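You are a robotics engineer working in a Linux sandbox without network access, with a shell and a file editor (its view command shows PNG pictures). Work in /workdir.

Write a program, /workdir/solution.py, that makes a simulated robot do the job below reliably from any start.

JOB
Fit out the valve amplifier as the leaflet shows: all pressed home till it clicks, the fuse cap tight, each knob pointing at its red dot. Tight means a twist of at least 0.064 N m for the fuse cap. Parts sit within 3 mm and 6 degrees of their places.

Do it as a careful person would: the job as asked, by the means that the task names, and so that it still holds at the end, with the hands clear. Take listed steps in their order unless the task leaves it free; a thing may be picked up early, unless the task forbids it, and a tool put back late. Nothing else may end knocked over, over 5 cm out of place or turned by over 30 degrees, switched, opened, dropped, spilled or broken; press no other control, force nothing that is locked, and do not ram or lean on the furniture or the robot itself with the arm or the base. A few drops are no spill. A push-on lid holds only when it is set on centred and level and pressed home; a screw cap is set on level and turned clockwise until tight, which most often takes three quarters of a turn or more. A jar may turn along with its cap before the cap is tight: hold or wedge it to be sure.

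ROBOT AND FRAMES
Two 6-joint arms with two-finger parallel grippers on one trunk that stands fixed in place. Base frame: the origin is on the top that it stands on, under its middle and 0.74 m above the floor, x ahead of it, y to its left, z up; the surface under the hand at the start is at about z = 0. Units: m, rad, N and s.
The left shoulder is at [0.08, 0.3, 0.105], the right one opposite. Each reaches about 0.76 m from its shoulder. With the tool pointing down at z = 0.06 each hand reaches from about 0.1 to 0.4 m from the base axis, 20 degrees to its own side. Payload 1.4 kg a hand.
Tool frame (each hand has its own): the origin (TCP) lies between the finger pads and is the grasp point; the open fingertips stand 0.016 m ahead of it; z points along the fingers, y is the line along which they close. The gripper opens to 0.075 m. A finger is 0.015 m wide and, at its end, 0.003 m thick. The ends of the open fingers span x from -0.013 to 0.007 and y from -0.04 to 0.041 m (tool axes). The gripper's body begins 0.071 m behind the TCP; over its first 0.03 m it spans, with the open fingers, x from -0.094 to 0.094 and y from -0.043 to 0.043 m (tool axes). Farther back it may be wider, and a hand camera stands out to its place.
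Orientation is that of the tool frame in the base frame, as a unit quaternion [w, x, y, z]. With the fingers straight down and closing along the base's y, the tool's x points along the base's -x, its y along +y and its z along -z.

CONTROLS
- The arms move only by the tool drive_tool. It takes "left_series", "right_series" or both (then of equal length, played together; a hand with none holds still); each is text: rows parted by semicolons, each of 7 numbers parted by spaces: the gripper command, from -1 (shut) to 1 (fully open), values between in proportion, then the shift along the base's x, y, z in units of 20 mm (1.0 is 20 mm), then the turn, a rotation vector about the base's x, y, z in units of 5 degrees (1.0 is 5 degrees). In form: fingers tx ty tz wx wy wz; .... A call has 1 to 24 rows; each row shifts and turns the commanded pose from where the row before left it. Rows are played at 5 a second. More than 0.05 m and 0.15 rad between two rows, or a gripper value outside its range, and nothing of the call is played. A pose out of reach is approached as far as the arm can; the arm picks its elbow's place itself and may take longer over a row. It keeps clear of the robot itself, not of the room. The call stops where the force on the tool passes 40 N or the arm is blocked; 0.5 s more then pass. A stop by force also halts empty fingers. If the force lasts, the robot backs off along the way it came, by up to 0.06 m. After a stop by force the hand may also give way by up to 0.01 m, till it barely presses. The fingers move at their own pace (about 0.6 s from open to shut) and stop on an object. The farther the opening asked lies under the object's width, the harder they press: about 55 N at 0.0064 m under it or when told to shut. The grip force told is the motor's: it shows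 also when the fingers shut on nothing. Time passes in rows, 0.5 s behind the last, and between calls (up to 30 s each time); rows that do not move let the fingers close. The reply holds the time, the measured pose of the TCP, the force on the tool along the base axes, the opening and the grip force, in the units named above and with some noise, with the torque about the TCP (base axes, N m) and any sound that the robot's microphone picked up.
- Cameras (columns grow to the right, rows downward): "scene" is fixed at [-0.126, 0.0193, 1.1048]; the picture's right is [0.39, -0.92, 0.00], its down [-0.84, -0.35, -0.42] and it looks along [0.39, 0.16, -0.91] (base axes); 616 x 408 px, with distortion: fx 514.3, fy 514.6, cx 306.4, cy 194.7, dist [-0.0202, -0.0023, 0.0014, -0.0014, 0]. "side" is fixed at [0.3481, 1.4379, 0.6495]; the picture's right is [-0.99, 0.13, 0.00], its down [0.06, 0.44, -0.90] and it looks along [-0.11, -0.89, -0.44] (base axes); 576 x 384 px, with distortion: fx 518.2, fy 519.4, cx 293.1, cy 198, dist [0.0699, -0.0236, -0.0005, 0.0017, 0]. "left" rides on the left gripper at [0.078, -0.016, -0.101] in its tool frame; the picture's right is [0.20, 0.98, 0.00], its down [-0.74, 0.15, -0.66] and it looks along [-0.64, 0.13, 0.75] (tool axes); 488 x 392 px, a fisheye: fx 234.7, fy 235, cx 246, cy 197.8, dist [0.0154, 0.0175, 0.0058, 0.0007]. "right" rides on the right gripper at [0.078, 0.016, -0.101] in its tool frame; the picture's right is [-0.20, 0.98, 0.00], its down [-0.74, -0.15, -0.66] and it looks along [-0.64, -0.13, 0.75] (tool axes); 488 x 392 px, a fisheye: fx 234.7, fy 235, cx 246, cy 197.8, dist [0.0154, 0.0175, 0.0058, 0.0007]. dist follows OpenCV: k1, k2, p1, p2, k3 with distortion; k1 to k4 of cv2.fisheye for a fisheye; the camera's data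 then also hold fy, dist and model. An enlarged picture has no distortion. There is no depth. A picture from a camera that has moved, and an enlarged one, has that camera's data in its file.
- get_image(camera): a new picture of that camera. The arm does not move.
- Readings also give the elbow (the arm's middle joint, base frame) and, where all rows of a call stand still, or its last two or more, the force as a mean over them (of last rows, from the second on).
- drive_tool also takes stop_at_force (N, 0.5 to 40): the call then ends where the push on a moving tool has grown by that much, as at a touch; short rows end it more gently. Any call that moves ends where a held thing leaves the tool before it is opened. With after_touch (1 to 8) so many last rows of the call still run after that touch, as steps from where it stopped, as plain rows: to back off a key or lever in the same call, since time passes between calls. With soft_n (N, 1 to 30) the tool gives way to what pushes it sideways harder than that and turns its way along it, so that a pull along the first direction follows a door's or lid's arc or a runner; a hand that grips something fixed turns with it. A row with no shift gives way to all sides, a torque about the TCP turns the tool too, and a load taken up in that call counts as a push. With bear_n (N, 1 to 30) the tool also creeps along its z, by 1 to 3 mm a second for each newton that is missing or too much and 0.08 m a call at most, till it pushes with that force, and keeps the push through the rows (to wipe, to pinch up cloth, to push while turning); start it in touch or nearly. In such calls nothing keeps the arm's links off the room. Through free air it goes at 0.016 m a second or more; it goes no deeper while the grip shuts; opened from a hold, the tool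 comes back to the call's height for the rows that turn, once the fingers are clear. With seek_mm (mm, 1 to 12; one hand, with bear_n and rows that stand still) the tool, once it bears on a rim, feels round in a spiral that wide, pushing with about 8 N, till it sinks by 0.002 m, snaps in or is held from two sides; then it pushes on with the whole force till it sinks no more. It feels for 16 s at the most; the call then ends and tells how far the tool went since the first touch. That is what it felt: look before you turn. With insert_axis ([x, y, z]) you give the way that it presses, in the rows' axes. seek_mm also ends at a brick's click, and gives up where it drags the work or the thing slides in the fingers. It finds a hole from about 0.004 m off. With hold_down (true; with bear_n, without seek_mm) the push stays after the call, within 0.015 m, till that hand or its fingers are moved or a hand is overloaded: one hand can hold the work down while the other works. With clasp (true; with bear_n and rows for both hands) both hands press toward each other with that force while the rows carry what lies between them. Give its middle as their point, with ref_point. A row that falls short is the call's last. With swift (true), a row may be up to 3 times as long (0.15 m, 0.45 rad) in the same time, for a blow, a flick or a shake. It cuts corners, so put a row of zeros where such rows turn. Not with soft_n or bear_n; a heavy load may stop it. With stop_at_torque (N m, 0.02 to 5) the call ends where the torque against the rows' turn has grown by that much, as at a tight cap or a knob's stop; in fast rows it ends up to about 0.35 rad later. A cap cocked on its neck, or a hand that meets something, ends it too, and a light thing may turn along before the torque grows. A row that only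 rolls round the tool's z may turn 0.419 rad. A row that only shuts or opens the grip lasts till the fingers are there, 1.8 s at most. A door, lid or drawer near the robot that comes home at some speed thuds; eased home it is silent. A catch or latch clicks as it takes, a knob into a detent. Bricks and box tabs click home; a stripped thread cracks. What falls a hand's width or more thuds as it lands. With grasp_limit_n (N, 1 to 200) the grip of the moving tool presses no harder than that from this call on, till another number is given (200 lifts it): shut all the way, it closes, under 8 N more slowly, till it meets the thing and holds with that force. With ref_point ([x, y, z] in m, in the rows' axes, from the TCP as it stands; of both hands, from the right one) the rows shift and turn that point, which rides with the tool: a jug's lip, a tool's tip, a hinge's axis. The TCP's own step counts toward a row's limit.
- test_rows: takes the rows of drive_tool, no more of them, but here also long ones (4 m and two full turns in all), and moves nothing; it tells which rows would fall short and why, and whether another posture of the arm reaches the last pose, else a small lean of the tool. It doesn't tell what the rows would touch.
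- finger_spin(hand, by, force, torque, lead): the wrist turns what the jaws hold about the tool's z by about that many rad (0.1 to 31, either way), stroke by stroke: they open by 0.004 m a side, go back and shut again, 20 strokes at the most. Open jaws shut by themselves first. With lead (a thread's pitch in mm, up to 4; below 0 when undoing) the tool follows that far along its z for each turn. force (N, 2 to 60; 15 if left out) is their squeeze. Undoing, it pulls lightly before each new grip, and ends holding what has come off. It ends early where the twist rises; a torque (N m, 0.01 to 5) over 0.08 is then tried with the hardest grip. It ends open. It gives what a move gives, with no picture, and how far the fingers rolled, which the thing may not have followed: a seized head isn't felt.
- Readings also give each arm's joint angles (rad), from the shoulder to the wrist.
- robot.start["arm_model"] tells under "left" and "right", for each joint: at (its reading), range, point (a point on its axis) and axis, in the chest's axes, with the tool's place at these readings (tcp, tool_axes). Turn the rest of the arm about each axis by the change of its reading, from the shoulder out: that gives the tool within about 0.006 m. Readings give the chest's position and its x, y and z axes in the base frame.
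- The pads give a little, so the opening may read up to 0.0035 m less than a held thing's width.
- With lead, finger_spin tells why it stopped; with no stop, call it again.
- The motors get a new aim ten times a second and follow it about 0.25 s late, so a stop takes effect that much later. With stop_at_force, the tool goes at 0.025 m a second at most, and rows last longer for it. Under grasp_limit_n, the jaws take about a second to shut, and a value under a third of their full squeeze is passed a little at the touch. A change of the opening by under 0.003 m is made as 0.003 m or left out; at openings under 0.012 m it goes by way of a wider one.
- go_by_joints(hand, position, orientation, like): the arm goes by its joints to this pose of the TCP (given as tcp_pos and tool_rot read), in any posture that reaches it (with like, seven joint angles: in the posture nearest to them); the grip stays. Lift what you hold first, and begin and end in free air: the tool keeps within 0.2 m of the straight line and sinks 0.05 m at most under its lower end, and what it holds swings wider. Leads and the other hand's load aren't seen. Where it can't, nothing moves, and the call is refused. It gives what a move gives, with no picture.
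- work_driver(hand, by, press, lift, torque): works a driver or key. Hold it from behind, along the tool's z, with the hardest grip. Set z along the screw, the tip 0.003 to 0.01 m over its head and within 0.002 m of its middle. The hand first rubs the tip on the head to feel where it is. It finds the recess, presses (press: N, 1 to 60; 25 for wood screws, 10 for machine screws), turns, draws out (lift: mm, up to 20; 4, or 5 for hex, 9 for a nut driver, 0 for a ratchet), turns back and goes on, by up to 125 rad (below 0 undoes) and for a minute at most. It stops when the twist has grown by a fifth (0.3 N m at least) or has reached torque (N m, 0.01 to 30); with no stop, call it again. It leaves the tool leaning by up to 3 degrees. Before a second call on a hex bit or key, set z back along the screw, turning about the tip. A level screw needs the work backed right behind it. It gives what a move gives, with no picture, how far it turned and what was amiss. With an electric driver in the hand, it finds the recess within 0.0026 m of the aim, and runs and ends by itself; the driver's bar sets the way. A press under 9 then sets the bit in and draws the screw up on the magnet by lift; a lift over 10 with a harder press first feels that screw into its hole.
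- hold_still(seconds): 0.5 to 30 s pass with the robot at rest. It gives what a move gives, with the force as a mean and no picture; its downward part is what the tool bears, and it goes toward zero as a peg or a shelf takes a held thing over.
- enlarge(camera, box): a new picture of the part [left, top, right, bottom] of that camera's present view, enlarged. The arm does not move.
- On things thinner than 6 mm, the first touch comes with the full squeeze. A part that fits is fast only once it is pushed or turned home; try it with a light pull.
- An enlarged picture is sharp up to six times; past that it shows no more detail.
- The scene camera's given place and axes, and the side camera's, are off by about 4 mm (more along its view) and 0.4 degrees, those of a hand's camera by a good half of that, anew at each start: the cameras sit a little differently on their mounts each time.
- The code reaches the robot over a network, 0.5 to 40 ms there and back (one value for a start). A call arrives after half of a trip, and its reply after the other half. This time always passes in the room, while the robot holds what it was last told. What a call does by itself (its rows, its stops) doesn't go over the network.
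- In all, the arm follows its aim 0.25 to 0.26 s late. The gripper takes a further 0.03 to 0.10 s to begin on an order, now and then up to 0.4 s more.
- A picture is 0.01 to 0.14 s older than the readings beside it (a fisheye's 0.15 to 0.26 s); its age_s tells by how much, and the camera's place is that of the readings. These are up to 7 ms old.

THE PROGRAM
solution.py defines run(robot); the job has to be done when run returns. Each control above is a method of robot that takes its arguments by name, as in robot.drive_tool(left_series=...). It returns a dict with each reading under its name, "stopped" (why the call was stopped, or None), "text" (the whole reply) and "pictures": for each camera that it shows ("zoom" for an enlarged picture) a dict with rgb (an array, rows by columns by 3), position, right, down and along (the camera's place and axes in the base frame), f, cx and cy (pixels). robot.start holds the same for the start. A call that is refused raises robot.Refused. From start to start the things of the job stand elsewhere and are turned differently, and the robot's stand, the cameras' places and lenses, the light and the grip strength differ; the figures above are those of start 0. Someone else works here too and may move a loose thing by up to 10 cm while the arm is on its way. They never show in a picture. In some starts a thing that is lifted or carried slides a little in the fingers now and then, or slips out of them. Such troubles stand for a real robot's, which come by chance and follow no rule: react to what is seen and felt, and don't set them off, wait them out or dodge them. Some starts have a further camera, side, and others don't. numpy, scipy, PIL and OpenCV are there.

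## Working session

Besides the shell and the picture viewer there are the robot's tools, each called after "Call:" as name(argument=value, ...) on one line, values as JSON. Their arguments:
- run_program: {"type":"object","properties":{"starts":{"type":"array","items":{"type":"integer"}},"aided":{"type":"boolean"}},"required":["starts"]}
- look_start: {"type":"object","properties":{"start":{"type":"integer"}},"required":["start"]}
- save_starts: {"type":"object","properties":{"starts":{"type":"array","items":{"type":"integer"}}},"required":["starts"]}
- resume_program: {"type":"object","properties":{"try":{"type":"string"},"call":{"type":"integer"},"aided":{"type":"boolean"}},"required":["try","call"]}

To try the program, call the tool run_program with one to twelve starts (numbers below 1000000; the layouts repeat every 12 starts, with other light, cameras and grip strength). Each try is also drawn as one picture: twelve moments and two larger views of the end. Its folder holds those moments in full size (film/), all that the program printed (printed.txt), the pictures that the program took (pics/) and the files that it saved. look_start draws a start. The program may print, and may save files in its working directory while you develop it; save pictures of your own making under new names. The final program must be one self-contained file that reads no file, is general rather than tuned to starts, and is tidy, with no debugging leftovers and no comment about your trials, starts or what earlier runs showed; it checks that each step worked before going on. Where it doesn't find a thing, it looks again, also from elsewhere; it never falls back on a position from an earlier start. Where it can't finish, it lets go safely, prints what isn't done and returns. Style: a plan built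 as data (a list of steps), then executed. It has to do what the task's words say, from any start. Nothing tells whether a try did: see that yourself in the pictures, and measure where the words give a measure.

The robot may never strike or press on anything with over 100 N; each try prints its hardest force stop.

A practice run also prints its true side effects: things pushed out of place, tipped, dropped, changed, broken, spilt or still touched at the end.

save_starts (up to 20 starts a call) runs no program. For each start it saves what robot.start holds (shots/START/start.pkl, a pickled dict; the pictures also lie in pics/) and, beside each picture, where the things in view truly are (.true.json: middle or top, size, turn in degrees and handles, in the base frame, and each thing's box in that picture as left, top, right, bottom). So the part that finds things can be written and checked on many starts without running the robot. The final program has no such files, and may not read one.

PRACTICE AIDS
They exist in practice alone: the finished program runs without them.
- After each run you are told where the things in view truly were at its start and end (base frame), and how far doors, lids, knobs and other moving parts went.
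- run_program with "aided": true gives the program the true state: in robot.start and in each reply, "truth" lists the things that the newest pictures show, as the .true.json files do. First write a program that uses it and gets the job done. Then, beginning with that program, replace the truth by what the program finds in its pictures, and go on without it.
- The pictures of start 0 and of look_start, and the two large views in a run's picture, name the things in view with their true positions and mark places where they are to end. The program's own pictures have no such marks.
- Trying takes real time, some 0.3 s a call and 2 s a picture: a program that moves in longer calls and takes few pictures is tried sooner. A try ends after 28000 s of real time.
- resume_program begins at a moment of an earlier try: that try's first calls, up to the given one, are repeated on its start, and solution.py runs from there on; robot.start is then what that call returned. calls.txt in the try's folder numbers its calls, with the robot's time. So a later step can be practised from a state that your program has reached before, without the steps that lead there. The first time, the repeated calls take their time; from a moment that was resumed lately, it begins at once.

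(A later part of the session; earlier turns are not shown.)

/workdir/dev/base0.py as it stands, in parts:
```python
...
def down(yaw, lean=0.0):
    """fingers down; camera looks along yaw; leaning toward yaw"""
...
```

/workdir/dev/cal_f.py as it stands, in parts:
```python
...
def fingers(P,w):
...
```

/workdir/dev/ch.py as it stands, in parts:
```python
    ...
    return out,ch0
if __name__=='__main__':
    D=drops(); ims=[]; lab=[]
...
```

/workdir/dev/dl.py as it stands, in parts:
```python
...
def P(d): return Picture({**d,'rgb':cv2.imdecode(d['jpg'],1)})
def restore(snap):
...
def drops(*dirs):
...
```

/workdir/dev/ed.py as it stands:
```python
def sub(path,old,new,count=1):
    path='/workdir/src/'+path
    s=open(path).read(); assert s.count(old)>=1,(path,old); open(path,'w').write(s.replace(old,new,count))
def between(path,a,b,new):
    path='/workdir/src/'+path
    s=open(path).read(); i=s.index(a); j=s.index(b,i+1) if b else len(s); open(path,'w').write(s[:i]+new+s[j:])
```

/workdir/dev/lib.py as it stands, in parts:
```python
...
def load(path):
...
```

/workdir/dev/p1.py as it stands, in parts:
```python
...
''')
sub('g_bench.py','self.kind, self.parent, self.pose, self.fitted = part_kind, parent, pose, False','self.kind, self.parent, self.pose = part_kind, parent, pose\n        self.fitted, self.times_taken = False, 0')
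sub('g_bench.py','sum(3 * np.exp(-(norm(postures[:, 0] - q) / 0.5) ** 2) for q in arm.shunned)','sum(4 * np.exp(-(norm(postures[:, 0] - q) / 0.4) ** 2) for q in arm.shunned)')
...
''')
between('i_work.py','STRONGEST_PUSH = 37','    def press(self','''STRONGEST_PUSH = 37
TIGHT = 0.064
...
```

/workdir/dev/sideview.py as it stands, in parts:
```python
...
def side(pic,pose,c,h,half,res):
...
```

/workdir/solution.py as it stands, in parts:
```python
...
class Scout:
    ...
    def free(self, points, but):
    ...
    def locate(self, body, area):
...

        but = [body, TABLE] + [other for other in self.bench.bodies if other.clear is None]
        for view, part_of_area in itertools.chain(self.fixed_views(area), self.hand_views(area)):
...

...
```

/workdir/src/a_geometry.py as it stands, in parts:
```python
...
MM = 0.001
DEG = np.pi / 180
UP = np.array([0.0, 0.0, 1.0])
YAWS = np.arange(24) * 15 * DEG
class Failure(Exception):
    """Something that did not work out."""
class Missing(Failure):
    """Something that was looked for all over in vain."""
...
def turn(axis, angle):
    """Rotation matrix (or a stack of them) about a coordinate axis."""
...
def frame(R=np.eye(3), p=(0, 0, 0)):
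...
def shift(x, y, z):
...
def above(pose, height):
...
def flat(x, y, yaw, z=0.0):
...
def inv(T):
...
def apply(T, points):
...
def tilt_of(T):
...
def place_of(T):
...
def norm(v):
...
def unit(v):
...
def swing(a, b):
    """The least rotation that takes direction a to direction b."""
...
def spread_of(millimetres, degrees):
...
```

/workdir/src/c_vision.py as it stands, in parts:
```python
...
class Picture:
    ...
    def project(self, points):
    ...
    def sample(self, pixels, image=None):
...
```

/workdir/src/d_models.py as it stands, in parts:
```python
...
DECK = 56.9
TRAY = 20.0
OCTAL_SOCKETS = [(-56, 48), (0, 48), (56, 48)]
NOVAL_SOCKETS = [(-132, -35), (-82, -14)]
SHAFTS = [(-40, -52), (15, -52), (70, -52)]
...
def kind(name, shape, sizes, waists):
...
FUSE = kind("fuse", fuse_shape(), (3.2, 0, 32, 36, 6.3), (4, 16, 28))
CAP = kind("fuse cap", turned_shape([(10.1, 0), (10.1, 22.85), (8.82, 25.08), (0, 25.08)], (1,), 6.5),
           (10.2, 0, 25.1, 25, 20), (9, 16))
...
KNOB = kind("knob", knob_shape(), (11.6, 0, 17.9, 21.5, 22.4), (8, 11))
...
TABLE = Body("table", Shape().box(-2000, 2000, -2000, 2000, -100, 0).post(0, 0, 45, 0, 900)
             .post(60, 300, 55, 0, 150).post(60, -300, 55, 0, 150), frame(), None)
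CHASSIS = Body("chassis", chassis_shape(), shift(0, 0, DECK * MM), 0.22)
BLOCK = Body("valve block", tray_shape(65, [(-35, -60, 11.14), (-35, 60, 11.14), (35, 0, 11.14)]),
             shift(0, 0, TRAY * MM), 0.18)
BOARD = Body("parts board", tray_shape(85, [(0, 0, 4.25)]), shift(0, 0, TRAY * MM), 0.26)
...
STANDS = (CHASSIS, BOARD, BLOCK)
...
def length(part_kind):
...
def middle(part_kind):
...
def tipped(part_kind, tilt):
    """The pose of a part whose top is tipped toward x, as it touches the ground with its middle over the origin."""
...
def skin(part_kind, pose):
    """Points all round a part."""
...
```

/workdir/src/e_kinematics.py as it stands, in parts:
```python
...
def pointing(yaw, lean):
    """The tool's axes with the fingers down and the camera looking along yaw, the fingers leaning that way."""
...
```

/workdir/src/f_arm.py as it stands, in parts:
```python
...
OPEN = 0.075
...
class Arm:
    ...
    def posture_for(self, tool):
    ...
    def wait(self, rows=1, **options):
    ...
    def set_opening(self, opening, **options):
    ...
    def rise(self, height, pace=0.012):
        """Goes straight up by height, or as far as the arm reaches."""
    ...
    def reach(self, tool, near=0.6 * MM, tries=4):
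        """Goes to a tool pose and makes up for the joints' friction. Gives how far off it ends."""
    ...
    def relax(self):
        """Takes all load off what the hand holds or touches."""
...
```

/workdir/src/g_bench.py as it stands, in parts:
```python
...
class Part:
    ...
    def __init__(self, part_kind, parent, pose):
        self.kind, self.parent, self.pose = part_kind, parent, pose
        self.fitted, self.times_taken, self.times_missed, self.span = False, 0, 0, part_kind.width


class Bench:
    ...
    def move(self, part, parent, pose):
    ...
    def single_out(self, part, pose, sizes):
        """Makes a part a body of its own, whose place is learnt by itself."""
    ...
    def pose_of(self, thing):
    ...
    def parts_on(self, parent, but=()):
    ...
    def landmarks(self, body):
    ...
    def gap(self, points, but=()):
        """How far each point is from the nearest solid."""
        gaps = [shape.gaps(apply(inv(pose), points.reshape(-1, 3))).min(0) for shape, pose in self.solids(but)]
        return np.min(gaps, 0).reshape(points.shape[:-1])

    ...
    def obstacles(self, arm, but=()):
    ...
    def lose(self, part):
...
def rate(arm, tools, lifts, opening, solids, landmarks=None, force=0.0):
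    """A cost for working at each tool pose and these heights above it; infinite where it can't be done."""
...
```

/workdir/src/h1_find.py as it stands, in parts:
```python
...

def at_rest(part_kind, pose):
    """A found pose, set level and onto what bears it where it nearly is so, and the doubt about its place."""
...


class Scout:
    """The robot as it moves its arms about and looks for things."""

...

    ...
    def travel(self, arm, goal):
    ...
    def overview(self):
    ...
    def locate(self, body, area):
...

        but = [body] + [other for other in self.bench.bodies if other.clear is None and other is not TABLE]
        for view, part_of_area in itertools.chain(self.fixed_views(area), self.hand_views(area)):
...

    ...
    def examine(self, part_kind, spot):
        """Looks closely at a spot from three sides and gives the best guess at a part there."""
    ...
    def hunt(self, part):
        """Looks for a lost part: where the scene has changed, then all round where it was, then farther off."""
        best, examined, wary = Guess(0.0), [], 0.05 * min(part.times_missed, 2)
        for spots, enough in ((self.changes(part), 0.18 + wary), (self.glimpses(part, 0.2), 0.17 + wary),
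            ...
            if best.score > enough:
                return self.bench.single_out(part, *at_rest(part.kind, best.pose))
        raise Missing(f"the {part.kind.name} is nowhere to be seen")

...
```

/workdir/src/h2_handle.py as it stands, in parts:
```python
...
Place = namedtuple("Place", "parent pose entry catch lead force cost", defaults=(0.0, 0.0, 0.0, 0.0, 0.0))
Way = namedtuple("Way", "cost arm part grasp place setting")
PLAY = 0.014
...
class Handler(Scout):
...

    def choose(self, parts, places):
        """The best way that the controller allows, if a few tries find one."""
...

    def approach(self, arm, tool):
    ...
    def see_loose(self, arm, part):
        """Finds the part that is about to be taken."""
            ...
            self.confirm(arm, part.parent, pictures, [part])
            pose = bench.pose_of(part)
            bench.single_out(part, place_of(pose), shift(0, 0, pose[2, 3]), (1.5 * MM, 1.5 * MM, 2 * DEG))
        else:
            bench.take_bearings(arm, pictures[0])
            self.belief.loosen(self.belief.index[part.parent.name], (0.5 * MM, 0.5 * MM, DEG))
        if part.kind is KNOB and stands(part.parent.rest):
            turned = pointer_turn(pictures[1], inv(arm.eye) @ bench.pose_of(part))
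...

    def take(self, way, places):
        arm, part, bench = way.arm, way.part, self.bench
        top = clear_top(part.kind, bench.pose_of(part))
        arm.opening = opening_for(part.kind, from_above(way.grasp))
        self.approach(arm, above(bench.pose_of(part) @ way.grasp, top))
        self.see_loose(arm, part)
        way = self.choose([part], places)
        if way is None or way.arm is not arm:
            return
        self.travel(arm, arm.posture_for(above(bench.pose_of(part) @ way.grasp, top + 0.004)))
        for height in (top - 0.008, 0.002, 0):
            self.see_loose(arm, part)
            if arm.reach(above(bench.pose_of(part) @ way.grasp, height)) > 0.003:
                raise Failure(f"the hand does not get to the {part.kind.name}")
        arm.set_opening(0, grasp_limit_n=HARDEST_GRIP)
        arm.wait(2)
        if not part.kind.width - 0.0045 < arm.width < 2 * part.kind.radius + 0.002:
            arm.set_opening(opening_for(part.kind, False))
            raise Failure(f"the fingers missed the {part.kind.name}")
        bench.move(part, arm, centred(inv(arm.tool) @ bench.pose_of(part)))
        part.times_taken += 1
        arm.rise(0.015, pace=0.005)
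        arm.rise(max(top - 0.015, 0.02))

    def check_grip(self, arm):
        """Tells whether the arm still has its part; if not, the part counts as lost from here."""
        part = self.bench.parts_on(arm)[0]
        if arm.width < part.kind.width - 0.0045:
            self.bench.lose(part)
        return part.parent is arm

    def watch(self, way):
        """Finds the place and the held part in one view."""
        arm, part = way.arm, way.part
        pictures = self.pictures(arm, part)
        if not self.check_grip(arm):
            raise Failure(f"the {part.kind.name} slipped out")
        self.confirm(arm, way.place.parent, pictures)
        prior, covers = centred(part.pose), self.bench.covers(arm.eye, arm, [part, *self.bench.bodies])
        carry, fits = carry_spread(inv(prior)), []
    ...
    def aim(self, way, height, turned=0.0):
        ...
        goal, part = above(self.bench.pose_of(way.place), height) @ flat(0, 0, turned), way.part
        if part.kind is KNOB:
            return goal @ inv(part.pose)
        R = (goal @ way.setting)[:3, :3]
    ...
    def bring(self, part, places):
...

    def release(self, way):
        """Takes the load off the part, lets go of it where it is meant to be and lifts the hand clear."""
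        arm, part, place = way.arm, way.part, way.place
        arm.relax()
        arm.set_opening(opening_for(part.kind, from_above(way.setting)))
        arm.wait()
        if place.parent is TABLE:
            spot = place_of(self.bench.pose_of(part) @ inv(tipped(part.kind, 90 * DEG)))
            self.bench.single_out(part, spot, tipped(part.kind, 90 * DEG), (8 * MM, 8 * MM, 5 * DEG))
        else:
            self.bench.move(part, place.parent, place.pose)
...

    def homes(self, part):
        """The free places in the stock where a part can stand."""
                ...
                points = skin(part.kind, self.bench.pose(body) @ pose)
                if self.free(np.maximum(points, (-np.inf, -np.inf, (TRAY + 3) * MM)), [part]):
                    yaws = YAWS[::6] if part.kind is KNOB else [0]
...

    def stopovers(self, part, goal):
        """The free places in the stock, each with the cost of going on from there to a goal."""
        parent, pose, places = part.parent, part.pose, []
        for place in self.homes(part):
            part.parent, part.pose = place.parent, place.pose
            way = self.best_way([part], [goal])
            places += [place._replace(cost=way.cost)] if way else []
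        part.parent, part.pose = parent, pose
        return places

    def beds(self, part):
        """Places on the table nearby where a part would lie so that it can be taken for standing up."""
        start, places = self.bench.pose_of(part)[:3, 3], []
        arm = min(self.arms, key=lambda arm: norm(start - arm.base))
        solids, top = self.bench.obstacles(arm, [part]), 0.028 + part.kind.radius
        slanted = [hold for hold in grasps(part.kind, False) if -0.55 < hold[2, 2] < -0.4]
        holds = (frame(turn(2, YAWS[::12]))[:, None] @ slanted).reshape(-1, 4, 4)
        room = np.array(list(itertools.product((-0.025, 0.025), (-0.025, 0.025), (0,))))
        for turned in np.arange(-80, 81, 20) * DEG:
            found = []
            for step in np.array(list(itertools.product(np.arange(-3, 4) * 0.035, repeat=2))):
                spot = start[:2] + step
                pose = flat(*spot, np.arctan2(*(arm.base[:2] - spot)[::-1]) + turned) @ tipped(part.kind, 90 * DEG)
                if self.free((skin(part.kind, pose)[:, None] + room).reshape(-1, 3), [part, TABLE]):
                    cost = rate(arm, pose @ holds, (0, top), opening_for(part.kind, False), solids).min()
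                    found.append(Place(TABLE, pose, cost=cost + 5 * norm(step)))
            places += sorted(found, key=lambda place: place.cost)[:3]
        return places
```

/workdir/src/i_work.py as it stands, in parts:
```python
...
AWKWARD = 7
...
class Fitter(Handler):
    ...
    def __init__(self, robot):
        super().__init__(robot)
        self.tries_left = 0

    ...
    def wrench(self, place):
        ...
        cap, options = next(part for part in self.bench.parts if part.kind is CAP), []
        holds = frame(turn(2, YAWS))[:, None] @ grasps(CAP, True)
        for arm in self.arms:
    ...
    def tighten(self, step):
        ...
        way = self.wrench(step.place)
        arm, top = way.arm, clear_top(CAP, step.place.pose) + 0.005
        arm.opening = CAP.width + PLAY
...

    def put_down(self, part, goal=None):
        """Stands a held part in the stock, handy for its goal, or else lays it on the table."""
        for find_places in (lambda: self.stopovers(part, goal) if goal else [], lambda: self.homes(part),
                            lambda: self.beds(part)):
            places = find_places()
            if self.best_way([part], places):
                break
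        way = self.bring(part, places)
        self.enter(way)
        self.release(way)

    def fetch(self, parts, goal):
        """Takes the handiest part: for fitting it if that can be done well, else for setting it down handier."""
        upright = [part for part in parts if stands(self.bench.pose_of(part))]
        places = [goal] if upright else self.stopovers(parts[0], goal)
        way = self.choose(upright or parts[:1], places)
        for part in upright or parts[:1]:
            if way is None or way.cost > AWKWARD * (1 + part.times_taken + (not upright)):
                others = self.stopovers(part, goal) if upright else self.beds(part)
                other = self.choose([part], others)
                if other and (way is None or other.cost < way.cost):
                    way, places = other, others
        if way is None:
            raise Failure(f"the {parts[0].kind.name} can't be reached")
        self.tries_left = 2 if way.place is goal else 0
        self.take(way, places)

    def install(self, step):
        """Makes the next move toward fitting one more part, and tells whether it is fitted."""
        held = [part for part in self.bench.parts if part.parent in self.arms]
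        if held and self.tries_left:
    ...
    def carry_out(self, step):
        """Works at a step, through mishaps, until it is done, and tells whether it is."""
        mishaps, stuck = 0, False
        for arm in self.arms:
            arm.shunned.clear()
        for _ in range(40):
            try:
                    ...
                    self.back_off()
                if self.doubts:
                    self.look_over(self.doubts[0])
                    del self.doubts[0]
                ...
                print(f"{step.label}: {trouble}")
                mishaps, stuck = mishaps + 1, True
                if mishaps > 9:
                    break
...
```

```bash
cd /workdir/dev; python - <<'E'
from ed import *
F='h1_find.py'
sub(F,'if other.clear is None and other is not TABLE]','if other.clear is None]')
sub(F,'0.05 * min(part.times_missed, 2)','0.05 * min(part.times_found, 2)')
sub(F,'''                return self.bench.single_out(part, *at_rest''','''                part.times_found += 1
                return self.bench.single_out(part, *at_rest''')
sub('g_bench.py','self.fitted, self.times_taken, self.times_missed, self.span = False, 0, 0, part_kind.width','self.fitted, self.times_taken, self.times_found, self.span = False, 0, 0, part_kind.width')
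sub('g_bench.py','''        gaps = [shape.gaps(apply(inv(pose), points.reshape(-1, 3))).min(0) for shape, pose in self.solids(but)]
        return np.min(gaps, 0).reshape(points.shape[:-1])''','''        gaps = np.full(points.size // 3, np.inf)
        for shape, pose in self.solids(but):
            gaps = np.minimum(gaps, shape.gaps(apply(inv(pose), points.reshape(-1, 3))).min(0))
        return gaps.reshape(points.shape[:-1])''')

F='h2_handle.py'
between(F,'Way = namedtuple','    def choose','''Grasps = namedtuple("Grasps", "holds span play cost")
Way = namedtuple("Way", "cost arm part grasp place setting span play", defaults=(None,) * 7)
PLAY = 0.014
APPROACH = 0.06
LIGHT = 2.0
HARDEST_GRIP = 200
IN_HAND = spread_of((1.2, 0.3, 1.2), (0.4, 2, 0.4))
SLID = spread_of((5, 0.3, 5), (0.4, 8, 0.4))
SPINS = frame(turn(2, YAWS))[:, None]


def stands(pose):
    return tilt_of(pose) < 30 * DEG


def top_holds(part_kind):
    return SPINS @ frame(pointing(0, np.arange(-30, 31, 10) * DEG), (0, 0, part_kind.hold))


def low_holds(part_kind, pose, levels, heading, leans, spare=0.0):
    """Holds at these levels of a fallen part, with the fingertips well below its axis yet clear of the ground."""
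    heading += np.arctan2(pose[1, 2], pose[0, 2])
    R = pointing(heading + np.array([[0], [np.pi]]), leans * DEG).reshape(-1, 3, 3)
    corners = np.c_[-5.5 * np.tanh(6 * R[:, 2, 0]), np.zeros(len(R)), np.full(len(R), 16)] * MM
    ground, holds = skin(part_kind, pose)[:, 2].min() + min(3 * MM, 0.4 * part_kind.radius), []
    for point in apply(pose, np.outer(levels, UP)):
        depth = min(point[2] - ground - spare, 0.012)
        holds.append(inv(pose) @ frame(R, point - depth * UP - np.einsum("nij,nj->ni", R, corners)))
    holds = np.concatenate(holds)
    ends = [((end * UP - holds[:, :3, 3]) * holds[:, :3, 2]).sum(1) for end in (part_kind.low, part_kind.high)]
    return holds[np.min(ends, 0) > -0.05]


def grasps(part_kind, pose):
    """The sets of the tool's poses on a part that are worth trying. Within a column they differ by a spin about its axis."""
    if stands(pose):
        return [Grasps(top_holds(part_kind), part_kind.width, PLAY, 0), Grasps(top_holds(part_kind), part_kind.width, PLAY / 2, 6)]
    span, leans, lying = 2 * part_kind.radius, np.arange(-55, 56, 5), tilt_of(pose) < 150 * DEG
    holds = (SPINS[:1] if lying else SPINS) @ low_holds(part_kind, pose, part_kind.waists, 0, leans)
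    found = [Grasps(holds, span, PLAY, 0), Grasps(holds, span, PLAY / 2, 4)]
    if lying and part_kind is not FUSE:
        rolled = low_holds(part_kind, pose, part_kind.waists, 0, leans, (span + PLAY / 2) / 2 * np.sin(YAWS[1]))
        found.append(Grasps(SPINS[[1, -1]] @ rolled, span, PLAY / 2, 5))
    if abs(pose[2, 2]) < 0.25 and part_kind.low == 0:
        endwise = low_holds(part_kind, pose, [part_kind.high / 2], np.pi / 2, leans[1::2])
        found.append(Grasps(endwise[None], part_kind.high, min(PLAY, OPEN - part_kind.high), 2))
    return found


def clear_top(part_kind, pose, hold):
    """How far the hand must rise from a hold for the fingertips to stand well above the part."""
    return 0.028 + skin(part_kind, pose)[:, 2].max() - (pose @ hold)[..., 2, 3]


def centred(part_kind, pose):
    """A held part's pose, squared up and midway between the fingers."""
    axis, centre = pose[:3, 2], (pose @ middle(part_kind))[:3, 3]
    square = unit(axis * ((0, 1, 0) if abs(axis[1]) > 0.7 else (1, 0, 1)))
    return frame(swing(axis, square) @ pose[:3, :3], centre * (1, 0, 1)) @ inv(middle(part_kind))


def keyed(part, place):
    return part.kind is KNOB and place.parent is not TABLE


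class Handler(Scout):
    """The robot as it picks parts up and sets them down."""

    def takings(self, arm, part, solids):
        """The sets of grasps by which an arm may take a part, each grasp with its cost."""
        if part.parent is arm:
            yield Grasps(inv(part.pose)[None, None], part.span, PLAY, np.zeros((1, 1)))
        elif part.parent not in self.arms:
            pose, least = self.bench.pose_of(part), np.inf
            for holds, span, play, extra in grasps(part.kind, pose):
                if extra < least and not (stands(pose) and least < np.inf):
                    tools, top = (pose @ holds).reshape(-1, 4, 4), clear_top(part.kind, pose, holds).ravel()
                    cost = rate(arm, tools, (0, top / 2, top), span + play, solids, self.bench.landmarks(part.parent))
                    cost += extra + 3 * np.arccos(-tools[:, 2, 2].clip(-1, 1)) ** 2
                    least = min(least, cost.min())
                    yield Grasps(holds, span, play, cost.reshape(holds.shape[:2]))

    def best_way(self, parts, places):
        """The best arm, part, grasp, place and setting-down there; None if there is none."""
        bench, best = self.bench, Way(np.inf)
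        for arm, part in itertools.product(self.arms, parts):
            solids = bench.obstacles(arm, [part])
            for (holds, span, play, taking), place in itertools.product(self.takings(arm, part, solids), places):
                goal, fixed = bench.pose_of(place), keyed(part, place)
                settings = holds if fixed else SPINS @ holds[0]
                cost = place.cost + np.broadcast_to(taking if fixed else taking.min(0), settings.shape[:2])
                cost[(cost >= best.cost) | (abs((goal @ settings)[..., 2, 1]) > 0.14)] = np.inf
                worth = np.isfinite(cost)
                if worth.any():
                    top = np.maximum(place.entry + 0.015, clear_top(part.kind, goal, settings[worth]))
                    cost[worth] += rate(arm, goal @ settings[worth], (0, place.entry, top), span + PLAY, solids,
                                        None if place.parent is TABLE else bench.landmarks(place.parent), place.force)
                j, k = np.unravel_index(np.argmin(cost), cost.shape)
                if cost[j, k] < best.cost:
                    grasp = holds[j if fixed else np.argmin(taking[:, k]), k]
                    best = Way(cost[j, k], arm, part, grasp, place, settings[j, k], span, play)
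        return best if best.arm else None

''')
sub(F,'''            pose = bench.pose_of(part)
            bench.single_out(part, place_of(pose), shift(0, 0, pose[2, 3]), (1.5 * MM, 1.5 * MM, 2 * DEG))
''','''            bench.single_out(part, bench.pose_of(part), (1.5 * MM, 1.5 * MM, 2 * DEG, 0, 0, 0))
''')
sub(F,'self.belief.index[part.parent.name], (0.5 * MM','self.belief.index[part.parent.name][:3], (0.5 * MM')
sub(F,'stands(part.parent.rest)','stands(bench.pose_of(part))')
between(F,'    def take(','    def watch','''    def take(self, way, places):
        def tool(height):
            return above(bench.pose_of(part) @ way.grasp, height)

        arm, part, bench = way.arm, way.part, self.bench
        arm.opening = way.span + way.play
        self.approach(arm, tool(clear_top(part.kind, bench.pose_of(part), way.grasp)))
        self.see_loose(arm, part)
        way = self.choose([part], places)
        if way is None or way.arm is not arm:
            return
        arm.opening, part.span, top = way.span + way.play, way.span, clear_top(part.kind, bench.pose_of(part), way.grasp)
        self.travel(arm, arm.posture_for(tool(top + 0.004)))
        for height in (top - 0.008, 0.002, -0.0015 * (part.kind is FUSE and not stands(bench.pose_of(part)))):
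            self.see_loose(arm, part)
            if arm.reach(tool(height)) > 0.003:
                raise Failure(f"the hand does not get to the {part.kind.name}")
        arm.set_opening(0, grasp_limit_n=HARDEST_GRIP)
        arm.wait(2)
        bench.move(part, arm, centred(part.kind, inv(arm.tool) @ bench.pose_of(part)))
        if not self.check_grip(arm) or arm.width > max(part.span, 2 * part.kind.radius) + 0.002:
            bench.lose(part)
            arm.set_opening(part.span + PLAY)
            raise Failure(f"the fingers missed the {part.kind.name}")
        part.times_taken, part.times_found = part.times_taken + 1, 0
        arm.rise(0.015, pace=0.005)
        arm.rise(max(top - 0.015, 0.02))

    def check_grip(self, arm):
        """Tells whether the arm still has its part; if not, the part is lost and may have upset others."""
        part = self.bench.parts_on(arm)[0]
        if arm.width < min(part.kind.width, part.span) - 0.0045:
            self.bench.lose(part)
            self.doubts += [body for body in (BOARD, BLOCK) if self.bench.parts_on(body)
                            and norm(self.bench.pose(body)[:3, 3] - part.pose[:3, 3]) < 0.3]
        return part.parent is arm

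''')
sub(F,'centred(part.pose)','centred(part.kind, part.pose)')
sub(F,'''        if part.kind is KNOB:
            return goal @ inv(part.pose)''','''        if keyed(part, way.place):
            return goal @ inv(part.pose)''')
between(F,'    def release','    def homes','''    def release(self, way):
        """Takes the load off the part, lets go of it and lifts the hand clear. On the table it may roll or rock."""
        arm, part, place = way.arm, way.part, way.place
        arm.relax()
        arm.set_opening(part.span + PLAY)
        arm.wait()
        self.bench.move(part, None if place.parent is TABLE else place.parent, place.pose)
        arm.rise(clear_top(part.kind, self.bench.pose_of(part), way.setting) + 0.03 * (place.parent is TABLE))

''')
sub(F,'''                if self.free(np.maximum(points, (-np.inf, -np.inf, (TRAY + 3) * MM)), [part]):''','''                if self.bench.gap(np.maximum(points, (-np.inf, -np.inf, (TRAY + 3) * MM)), [part]).min() > 0:''')
between(F,'    def stopovers',None,'''    def stopovers(self, part, goal):
        """Places where a part can stand on its way to a goal, each with the cost of going on from there."""
        parent, pose, places = part.parent, part.pose, []
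        if not (stands(self.bench.pose_of(part)) or part.kind.low or part.kind is FUSE):
            return self.beds(part, [0.4 * np.arctan(2 * part.kind.radius / part.kind.high)])
        for place in self.homes(part):
            part.parent, part.pose = place.parent, place.pose
            way = self.best_way([part], [goal])
            places += [place._replace(cost=way.cost)] if way else []
        part.parent, part.pose = parent, pose
        return places

    def bare_spots(self, part):
        """Spots of the table that are clear of all known things, and how cluttered each looks."""
        spots = np.array(list(itertools.product(np.arange(0.05, 0.46, 0.035), np.arange(-0.7, 0.71, 0.035), [0])))
        rings = np.concatenate([radius * turn(2, YAWS[::2])[:, 0] for radius in (0.02, 0.05, 0.08)])
        room = (0.015 + length(part.kind) / 2) * np.r_[turn(2, YAWS[::2])[:, 0], [(0, 0, 0)]] + 0.01 * UP
        spots = spots[self.bench.gap(spots[:, None] + room, [part]).min(1) > 0.005]
        tones = self.memory.sample(self.memory.project(apply(inv(self.memory.pose), spots[:, None] + rings)))
        return spots, (norm((tones - np.median(tones, (0, 1))) * (0.5, 1, 1)) > 0.33).mean(1)

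    def beds(self, part, tilts=(90 * DEG, 105 * DEG)):
        """Places on the table for a part at these tilts, where the hand has room to stand it up aslant."""
        start, headings, places = self.bench.pose_of(part)[:3, 3], YAWS[::2], []
        arm = min(self.arms, key=lambda arm: norm(start - arm.base) * (part.parent is not arm))
        spots, clutter = self.bare_spots(part)
        tools = frame(pointing(headings[:, None] + (0, np.pi), np.array([35, -35]) * DEG), spots[:, None, None] + 0.025 * UP)
        costs = rate(arm, tools.reshape(-1, 4, 4), (0, 0.05), part.kind.width + PLAY, self.bench.obstacles(arm, [part]))
        costs = costs.reshape(tools.shape[:3]).min(2).T + 5 * norm(spots - start) + 15 * clutter
        for tilt, (heading, cost) in itertools.product(tilts, zip(headings, costs)):
            lying = tilt > 45 * DEG
            if tilt < 100 * DEG or tilt_of(self.bench.pose_of(part)) > 135 * DEG:
                places += [Place(TABLE, flat(*spots[k, :2], heading + np.pi * lying) @ tipped(part.kind, tilt),
                                 cost=cost[k] + 6 if lying else cost[k] / 2) for k in np.argsort(cost)[:3]]
        return sorted(places, key=lambda place: place.cost)


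''')

F='i_work.py'
sub(F,'self.tries_left = 0','self.tries_left, self.planned = 0, []')
sub(F,'frame(turn(2, YAWS))[:, None] @ grasps(CAP, True)','top_holds(CAP)')
sub(F,'clear_top(CAP, step.place.pose) + 0.005','clear_top(CAP, step.place.pose, way.grasp) + 0.005')
between(F,'    def put_down','    def install','''    def put_down(self, part, goal=None):
        """Sets a held part down as planned, or else handy for its goal, or else wherever it can be."""
        for find_places in (lambda: self.planned, lambda: self.stopovers(part, goal) if goal else [],
                            lambda: self.homes(part), lambda: self.beds(part), lambda: self.beds(part, [0])):
            places = find_places()
            if self.best_way([part], places):
                break
        way = self.bring(part, places)
        self.enter(way)
        self.release(way)

    def fetch(self, parts, goal):
        """Takes the handiest part: for fitting it if that can be done well, else for setting it down handier."""
        standing = [part for part in parts if stands(self.bench.pose_of(part))]
        parts = [part for part in parts if part.times_taken][:1] or standing or parts[:1]
        upright = parts[0] in standing
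        places = [goal] if upright else self.stopovers(parts[0], goal)
        way = self.choose(parts, places)
        for part in parts:
            if way is None or way.cost > AWKWARD * (1 + part.times_taken + (not upright)):
                others = self.stopovers(part, goal) if upright else self.beds(part)
                other = self.choose([part], others)
                if other and (way is None or other.cost < way.cost):
                    way, places = other, others
        if way is None:
            raise Missing(f"the {parts[0].kind.name} can't be reached")
        self.tries_left, self.planned = (2, []) if way.place is goal else (0, places)
        self.take(way, places)

''')
sub(F,'''        mishaps, stuck = 0, False
''','''        mishaps, stuck, self.memory = 0, False, None
''')
sub(F,'range(40)','range(60)')
sub(F,'''                if self.doubts:
''','''                self.memory = self.memory or self.overview()
                if self.doubts:
''')
sub(F,'''                mishaps, stuck = mishaps + 1, True
                if mishaps > 9:''','''                mishaps, stuck = mishaps + (5 if isinstance(trouble, Missing) else 1), True
                if mishaps > 14:''')
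E
cd /workdir; ./mk.sh; cat dev/f6.py; grep -n "from_above\|opening_for" src/*.py
```

```text
from lib import *
Fitter.choose=Fitter.best_way
def fake_take(self,way,places): self.way=way
Fitter.take=fake_take
rng=np.random.default_rng(int(os.environ.get('SEED',0)))
for k in map(int,sys.argv[1:]):
    job=fake_job(k); b=job.bench; out=[]; t=time.time()
    for p in b.parts:
        if p.kind is KNOB: p.pose=p.pose@flat(0,0,rng.uniform(-3.14,3.14))
    for st in PLAN:
        if st.finish is None:
            w=job.wrench(st.place); out.append(f'screw {w.arm.side[0]}{w.cost:.1f} L{180-tilt_of(w.grasp)/DEG:.0f}'); continue
        for _ in range(4):
            ps=[p for p in b.parts if p.kind is st.kind and not p.fitted]
            try: job.fetch(ps,st.place)
            except Failure: out.append(st.kind.name[:4]+' NONE'); b.move(ps[0],CHASSIS,st.place.pose); ps[0].fitted=True; break
            w=job.way; part=w.part; a=w.arm; q0=a.posture_for(b.pose_of(part)@w.grasp); q1=pushing(a.posture_for(b.pose_of(w.place)@w.setting),w.place.force)
            g=min(self_gap(a.base,q0),self_gap(a.base,q1))
            out.append(f'{st.kind.name[:4] if w.place is st.place else "VIA"} {a.side[0]}{w.cost:.1f} L{180-tilt_of(w.grasp)/DEG:.0f}'+(f' g{g/MM:.0f}' if g<0.025 else ''))
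            b.move(part,w.place.parent,w.place.pose); part.times_taken+=1
            if w.place is st.place: part.fitted=True; break
    print(k,'|'.join(out[3:]),round(time.time()-t))
```

```bash
cd /workdir/dev; python - <<'E'
from ed import *
between('h2_handle.py','            pose, least = self.bench.pose_of(part)','    def best_way','''            pose = self.bench.pose_of(part)
            for holds, span, play, extra in grasps(part.kind, pose):
                tools, top = (pose @ holds).reshape(-1, 4, 4), clear_top(part.kind, pose, holds).ravel()
                cost = rate(arm, tools, (0, top / 2, top), span + play, solids, self.bench.landmarks(part.parent))
                cost += extra + 3 * np.arccos(-tools[:, 2, 2].clip(-1, 1)) ** 2
                yield Grasps(holds, span, play, cost.reshape(holds.shape[:2]))

''')
E
cat > ex2.py <<'E'
from dl import *
def replay(r,spot):
    views=iter(r['views']); job=restore(r['views'][0]['snap'])
    def vantage(spot,eyes=()):
        v=next(views,None)
        if v is None: return None
        j=restore(v['snap']); job.belief.__dict__.update(j.belief.__dict__)
        for a,b in zip(job.arms,j.arms): a.q,a.mount,a.width=b.q,b.mount,b.width
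        a=[a for a in job.arms if a.side==v['side']][0]
        a.camera.wide=lambda: P(v['wide']); a.camera.close_up=lambda *x: P(v['close'])
        return a
    job.vantage=vantage; job.bench.take_bearings=lambda *a: None
    return job.examine(r['kind'],spot)
if __name__=='__main__':
    D=drops(); rng=np.random.default_rng(0); R={}
    for i in eval(sys.argv[1]):
        r=D[i]; k=r['kind']
        if not r['views']: continue
        t=time.time(); c=np.array(r['mine'][0]['centre']); g=replay(r,c+rng.normal(size=3)*0.007); R[i]=tuple(g)
        if g.pose is None: print(i,'none'); continue
        p,s=at_rest(k,g.pose)
        print(f"{i} {k.name[:9]} true tilt {r['mine'][0]['tilt']} z{c[2]/MM:.0f}: {g.score:.2f} t{tilt_of(g.pose)/DEG:.0f}->{tilt_of(p)/DEG:.0f} d{(((p@middle(k))[:3,3]-c)/MM).round(1)} zs {s[3]/MM:.1f} {time.time()-t:.0f}s",flush=True)
    pickle.dump(R,open(f'/tmp/ey{sys.argv[2]}.pkl','wb'))
E
(python ex2.py "range(0,70,2)" a > /tmp/eya.txt 2>&1 &  python ex2.py "range(1,70,2)" b > /tmp/eyb.txt 2>&1; wait); cat /tmp/eya.txt /tmp/eyb.txt | sort -n
```

```text
Still running in the background as job /tmp/bash_jobs.1000/121b348fe37f (pid 7617).
```

```bash
cat /tmp/bash_jobs.1000/121b348fe37f/rc 2>/dev/null; cat /tmp/eya.txt /tmp/eyb.txt | sort -n; pgrep -af ex2.py
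```

```text
0
0 rectifier true tilt 95 z75: 0.34 t95->95 d[3.  0.7 4.8] zs 0.7 18s
1 valve shi true tilt 90 z14: 0.40 t90->90 d[ 1.2  0.7 -0.2] zs 0.7 23s
2 valve shi true tilt 90 z128: 0.47 t90->90 d[ 1.1 -0.4  0.4] zs 3.0 25s
3 fuse cap true tilt 0 z33: 0.54 t0->0 d[ 1.6 -0.7 -0.4] zs 0.7 17s
4 pilot len true tilt 119 z9: 0.31 t119->119 d[ 0.6 -1.3  2.7] zs 0.7 15s
5 knob true tilt 90 z11: 0.30 t91->90 d[1.9 0.3 0.6] zs 0.7 17s
6 knob true tilt 90 z31: 0.38 t90->90 d[0.8 0.5 0.6] zs 0.7 16s
7 rectifier true tilt 0 z102: 0.41 t0->0 d[0.4 1.9 0.9] zs 0.7 20s
8 output va true tilt 91 z71: 0.28 t91->91 d[ 0.4 -0.2  2.4] zs 0.7 20s
9 output va true tilt 88 z33: 0.31 t88->88 d[0.4 1.5 0.3] zs 3.0 21s
10 valve shi true tilt 90 z14: 0.48 t89->90 d[-0.4  1.8 -0.2] zs 0.7 24s
11 fuse true tilt 0 z36: 0.36 t180->180 d[0.  1.7 0. ] zs 0.7 22s
12 pilot len true tilt 180 z9: 0.45 t178->180 d[ 0.2  1.5 -0.5] zs 0.7 15s
13 knob true tilt 0 z65: 0.38 t1->0 d[0.3 1.5 0.8] zs 0.7 16s
14 rectifier true tilt 88 z17: 0.36 t88->88 d[-1.1 -0.5  3.6] zs 0.7 19s
15 output va true tilt 91 z15: 0.36 t91->91 d[-0.3 -0.3  1.6] zs 0.7 21s
16 preamp va true tilt 90 z66: 0.28 t91->91 d[ 0.5 -0.8  1.7] zs 0.7 28s
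17 preamp va true tilt 90 z10: 0.32 t90->90 d[-0.2 -0.9  0.5] zs 0.7 30s
18 valve shi true tilt 90 z70: 0.43 t90->90 d[-1.7 -0.6  0.7] zs 0.7 25s
19 fuse true tilt 0 z36: 0.38 t180->180 d[-1.5 -1.7  0. ] zs 0.7 22s
20 fuse cap true tilt 88 z66: 0.43 t88->90 d[-1.  -1.5  1.1] zs 0.7 17s
21 pilot len true tilt 0 z9: 0.56 t1->0 d[-2.2 -1.5 -0.5] zs 0.7 16s
22 knob true tilt 0 z29: 0.40 t0->0 d[-1.4 -1.6 -0.1] zs 0.7 19s
23 knob true tilt 0 z65: 0.46 t1->0 d[-0.6 -2.4  0.8] zs 0.7 19s
24 preamp va true tilt 90 z10: 0.27 t92->92 d[1.3 0.4 1.2] zs 0.7 30s
25 preamp va true tilt 90 z66: 0.25 t89->89 d[-0.2 -1.9  1.7] zs 0.7 30s
26 valve shi true tilt 0 z52: 0.54 t0->0 d[-0.2 -1.5  0.1] zs 0.7 25s
27 valve shi true tilt 63 z27: 0.52 t63->63 d[ 0.3 -1.  -0.1] zs 0.7 24s
28 pilot len true tilt 161 z65: 0.55 t163->163 d[1.  0.2 2.6] zs 0.7 15s
29 knob true tilt 180 z65: 0.35 t180->180 d[ 0.5 -1.   0.9] zs 0.7 15s
30 output va true tilt 91 z15: 0.37 t92->92 d[1.4 5.3 2. ] zs 0.7 23s
31 preamp va true tilt 90 z66: 0.28 t91->91 d[0.1 2.5 1.7] zs 0.7 31s
32 preamp va true tilt 90 z30: 0.31 t90->90 d[1.4 4.2 0.6] zs 0.7 26s
33 valve shi true tilt 90 z70: 0.45 t90->90 d[0.3 2.  0.7] zs 0.7 25s
34 valve shi true tilt 90 z14: 0.45 t90->90 d[ 0.2  1.4 -0.2] zs 0.7 27s
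35 fuse true tilt 0 z36: 0.39 t180->180 d[0.1 1.7 0. ] zs 0.7 24s
36 fuse cap true tilt 0 z33: 0.51 t1->0 d[-1.5  2.2 -0.4] zs 0.7 18s
37 pilot len true tilt 0 z29: 0.52 t1->0 d[-0.9  2.2 -0.5] zs 0.7 15s
38 knob true tilt 90 z11: 0.37 t91->90 d[-1.3  1.6  0.6] zs 0.7 16s
39 knob true tilt 90 z31: 0.35 t90->90 d[-0.5  2.   0.6] zs 0.7 17s
40 rectifier true tilt 87 z18: 0.31 t87->87 d[-0.4 -0.   2.8] zs 0.7 20s
41 output va true tilt 91 z15: 0.35 t92->92 d[ 0.1 -0.2  1.9] zs 0.7 22s
42 preamp va true tilt 90 z10: 0.29 t89->89 d[ 0.7 -0.1  0.7] zs 0.7 31s
43 preamp va true tilt 90 z10: 0.18 t90->90 d[ 1.1 -0.9  0.6] zs 0.7 29s
44 valve shi true tilt 90 z13: 0.37 t90->90 d[ 1.7 -0.9  0.8] zs 0.7 25s
45 valve shi true tilt 90 z14: 0.41 t90->90 d[ 2.2 -2.2 -0.2] zs 0.7 24s
46 fuse true tilt 90 z3: 0.24 t93->90 d[ 1.3 -1.   0.2] zs 0.7 24s
47 fuse cap true tilt 88 z10: 0.25 t86->90 d[ 0.9 -1.5  0.2] zs 0.7 16s
48 pilot len true tilt 90 z9: 0.50 t91->90 d[ 1.  -0.1 -0.3] zs 0.7 17s
49 knob true tilt 0 z9: 0.42 t1->0 d[ 1.5 -0.7 -0. ] zs 0.7 18s
50 knob true tilt 0 z65: 0.46 t1->0 d[ 1.1 -1.3  0.8] zs 0.7 18s
51 output va true tilt 92 z15: 0.36 t92->92 d[-0.1  0.4  2. ] zs 0.7 22s
52 output va true tilt 91 z16: 0.36 t92->92 d[-0.7  0.   1.2] zs 0.7 24s
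53 preamp va true tilt 90 z10: 0.25 t89->89 d[0.7 0.4 0.7] zs 0.7 29s
54 preamp va true tilt 90 z10: 0.31 t89->89 d[ 2.  -0.   0.8] zs 0.7 32s
55 valve shi true tilt 90 z14: 0.41 t90->90 d[-0.5  0.3 -0.2] zs 0.7 26s
56 valve shi true tilt 90 z14: 0.48 t89->90 d[-0.4 -0.  -0.2] zs 0.7 26s
57 fuse true tilt 90 z23: 0.32 t90->90 d[0.3 2.  0.2] zs 0.7 22s
58 fuse cap true tilt 90 z66: 0.49 t90->90 d[ 0.3 -0.1  1.1] zs 0.7 16s
59 knob true tilt 0 z29: 0.12 t77->77 d[ 23.4 -14.6  -6.6] zs 3.0 18s
60 knob true tilt 0 z29: 0.14 t83->83 d[-16.6  17.9  -7.6] zs 3.0 18s
61 preamp va true tilt 90 z30: 0.33 t90->90 d[ 1.  -0.4  0.4] zs 0.7 31s
62 preamp va true tilt 0 z29: 0.28 t0->0 d[ 1.6 -0.1 -0.4] zs 0.7 31s
63 valve shi true tilt 90 z14: 0.50 t90->90 d[ 4.1 -1.5 -0.2] zs 0.7 27s
64 valve shi true tilt 90 z14: 0.43 t90->90 d[ 3.8 -1.4 -0.2] zs 0.7 28s
65 fuse true tilt 90 z23: 0.07 t142->142 d[-25.3  12.2  28.1] zs 3.0 20s
66 fuse cap true tilt 180 z33: 0.50 t180->180 d[ 5.6 -0.5  4.4] zs 3.0 19s
67 pilot len true tilt 161 z9: 0.57 t161->161 d[ 2.6 -0.5  1.8] zs 0.7 19s
68 knob true tilt 0 z65: 0.47 t0->0 d[ 3.1 -1.7  0.8] zs 0.7 19s
69 knob true tilt 90 z31: 0.35 t90->90 d[ 4.5 -2.9  0.6] zs 0.7 19s
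```

```bash
cd /workdir/dev; python - <<'E'
from ed import *
between('h1_find.py','def at_rest','class Scout','''def at_rest(part, pose):
    """A found pose, set square onto what bears it where it nearly is so, and the doubt about its place."""
    axis, centre = pose[:3, 2], (pose @ middle(part.kind))[:3, 3]
    if part.kind is FUSE:
        axis = axis * np.sign(axis @ (part.pose[:3, 2] + 3 * UP))
    tilt, sizes = np.arccos(axis[2].clip(-1, 1)), np.array([3 * MM, 3 * MM, 4 * DEG, 2 * MM, 2 * DEG, 2 * DEG])
    square = np.round(tilt / (90 * DEG)) * 90 * DEG
    if abs(tilt - square) < 7 * DEG and (part.kind.low == 0 or square == 0):
        tilt, sizes[4:] = square, 0.5 * DEG
        for level in LEVELS + (tipped(part.kind, tilt) @ middle(part.kind))[2, 3]:
            if abs(level - centre[2]) < 0.005:
                centre[2], sizes[3] = level, 0.7 * MM
    return frame(turn(2, np.arctan2(axis[1], axis[0])) @ turn(1, tilt), centre) @ inv(middle(part.kind)), sizes


''')
sub('h1_find.py','at_rest(part.kind, best.pose)','at_rest(part, best.pose)')
sub('d_models.py','TRAY = 20.0\n','TRAY = 20.0\nLEVELS = np.array([0, TRAY, DECK]) * MM\n')
sub('h2_handle.py','''    ground, holds = skin(part_kind, pose)[:, 2].min() + min(3 * MM, 0.4 * part_kind.radius), []
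''','''    lowest, holds = skin(part_kind, pose)[:, 2].min(), []
    ground = LEVELS[LEVELS < lowest + 0.006].max(initial=lowest) + min(3 * MM, 0.4 * part_kind.radius)
''')
E
cat > pl.py <<'E'
from dl import *
Fitter.choose=Fitter.best_way
def fake_take(self,way,places): self.way=way
Fitter.take=fake_take
D=drops(); R={}
for f in 'ab': R.update(pickle.load(open(f'/tmp/ey{f}.pkl','rb')))
def setup(i):
    r=D[i]; job=restore(r['views'][-1]['snap']); b=job.bench; part=b.parts[r['part']]
    job.memory=P(r['ref'][0])
    for a in job.arms: a.q=a.parked.copy()
    for p in b.parts:
        if p is not part and p.parent not in STANDS and p.parent is not None and p.fitted: b.move(p,None,p.pose)
    b.single_out(part,*at_rest(part,R[i][1])); part.times_taken=1
    st=[s for s in PLAN if s.kind is part.kind and s.finish and not any(p.fitted and p.parent is CHASSIS and p.kind is s.kind and norm(p.pose[:3,3]-s.place.pose[:3,3])<0.01 for p in b.parts)][0]
    return job,part,st
def sequence(job,part,st):
    b=job.bench; out=[]
    for _ in range(5):
        try: job.fetch([part],st.place)
        except Failure: out.append('NONE'); break
        w=job.way; g=b.pose_of(w.place); tool=b.pose_of(part)@w.grasp
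        out.append(f"{w.arm.side[0]}{w.cost:.1f} L{180-tilt_of(tool)/DEG:.0f}/{180-tilt_of(g@w.setting)/DEG:.0f}{' tight' if w.play<0.008 else ''}{' end' if abs(w.grasp[2,1])>0.7 else ''} ->"+('GOAL' if w.place is st.place else f'{w.place.parent.name[:5]} t{tilt_of(g)/DEG:.0f}'+(f' {(g[:2,3]/MM).round(0)}' if w.place.parent is TABLE else '')))
        part.times_taken+=1
        if w.place is st.place: break
        if w.place.parent is TABLE:
            t=tilt_of(g); c=(g@middle(part.kind))[:3,3]
            g=flat(*c[:2],np.arctan2(g[1,2],g[0,2]))@tipped(part.kind,0 if t<45*DEG else 90*DEG); b.lose(part); part.pose=g; b.single_out(part,*at_rest(part,g))
        else: b.move(part,w.place.parent,w.place.pose)
    return ' | '.join(out)
if __name__=='__main__':
    for i in eval(sys.argv[1]):
        if i not in R or R[i][0]<0.17: continue
        t=time.time(); job,part,st=setup(i); p=job.bench.pose_of(part)
        print(i,part.kind.name[:9],f't{tilt_of(p)/DEG:.0f}',((p@middle(part.kind))[:3,3]/MM).round(0),sequence(job,part,st),f'{time.time()-t:.0f}s',flush=True)
E
(timeout 560 python pl.py "range(0,70,2)" > /tmp/pla.txt 2>&1 &  timeout 560 python pl.py "range(1,70,2)" > /tmp/plb.txt 2>&1; wait); cat /tmp/pla.txt /tmp/plb.txt | sort -n
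```

```text
                               ~~~~~^^^
                               ~~~~~^^^
    b.single_out(part,*at_rest(part,R[i][1])); part.times_taken=1
    b.single_out(part,*at_rest(part,R[i][1])); part.times_taken=1
    self.add(part.parent, (x, y, 0, z, 0, 0), sizes)
    self.add(part.parent, (x, y, 0, z, 0, 0), sizes)
    self.belief.set(body.name, place, sizes)
    self.belief.set(body.name, place, sizes)
    self.fade(self.index[name], 0.0, sizes)
    self.fade(self.index[name], 0.0, sizes)
    self.loosen(index, np.sqrt(1 - keep ** 2) * np.asarray(sizes))
    self.loosen(index, np.sqrt(1 - keep ** 2) * np.asarray(sizes))
    self.spread[index, index] += np.square(sizes)
    self.spread[index, index] += np.square(sizes)
    t=time.time(); job,part,st=setup(i); p=job.bench.pose_of(part)
    t=time.time(); job,part,st=setup(i); p=job.bench.pose_of(part)
    ~~~~~~~~^^^^^^^^^^^^^^^^^^^^^^^^^^^^^^^^^^^^^^^^
    ~~~~~~~~^^^^^^^^^^^^^^^^^^^^^^^^^^^^^^^^^^^^^^^^
    ~~~~~~~~~^^^^^^^^^^^^^^^^^^^^^^^^^^^^^^
    ~~~~~~~~~^^^^^^^^^^^^^^^^^^^^^^^^^^^^^^
    ~~~~~~~~~~~^^^^^^^^^^^^^^^^^^^^^^^^^^^^^^^^^^^^^^^^^^^^^^^^^^^
    ~~~~~~~~~~~^^^^^^^^^^^^^^^^^^^^^^^^^^^^^^^^^^^^^^^^^^^^^^^^^^^
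    ~~~~~~~~~~~~^^^^^^^^^^^^^^^^^^^^^^^^^^^^^
    ~~~~~~~~~~~~^^^^^^^^^^^^^^^^^^^^^^^^^^^^^
    ~~~~~~~~~~~~~~~^^^^^^^^^^^^^^^^^^^^^^^^^
    ~~~~~~~~~~~~~~~^^^^^^^^^^^^^^^^^^^^^^^^^
  File "/workdir/dev/pl.py", line 13, in setup
  File "/workdir/dev/pl.py", line 13, in setup
  File "/workdir/dev/pl.py", line 33, in <module>
  File "/workdir/dev/pl.py", line 33, in <module>
  File "/workdir/src/e_kinematics.py", line 104, in set
  File "/workdir/src/e_kinematics.py", line 104, in set
  File "/workdir/src/e_kinematics.py", line 111, in fade
  File "/workdir/src/e_kinematics.py", line 111, in fade
  File "/workdir/src/e_kinematics.py", line 114, in loosen
  File "/workdir/src/e_kinematics.py", line 114, in loosen
  File "/workdir/src/g_bench.py", line 21, in add
  File "/workdir/src/g_bench.py", line 21, in add
  File "/workdir/src/g_bench.py", line 32, in single_out
  File "/workdir/src/g_bench.py", line 32, in single_out
Traceback (most recent call last):
Traceback (most recent call last):
ValueError: operands could not be broadcast together with shapes (3,) (6,) (3,) 
ValueError: operands could not be broadcast together with shapes (3,) (6,) (3,) 
```

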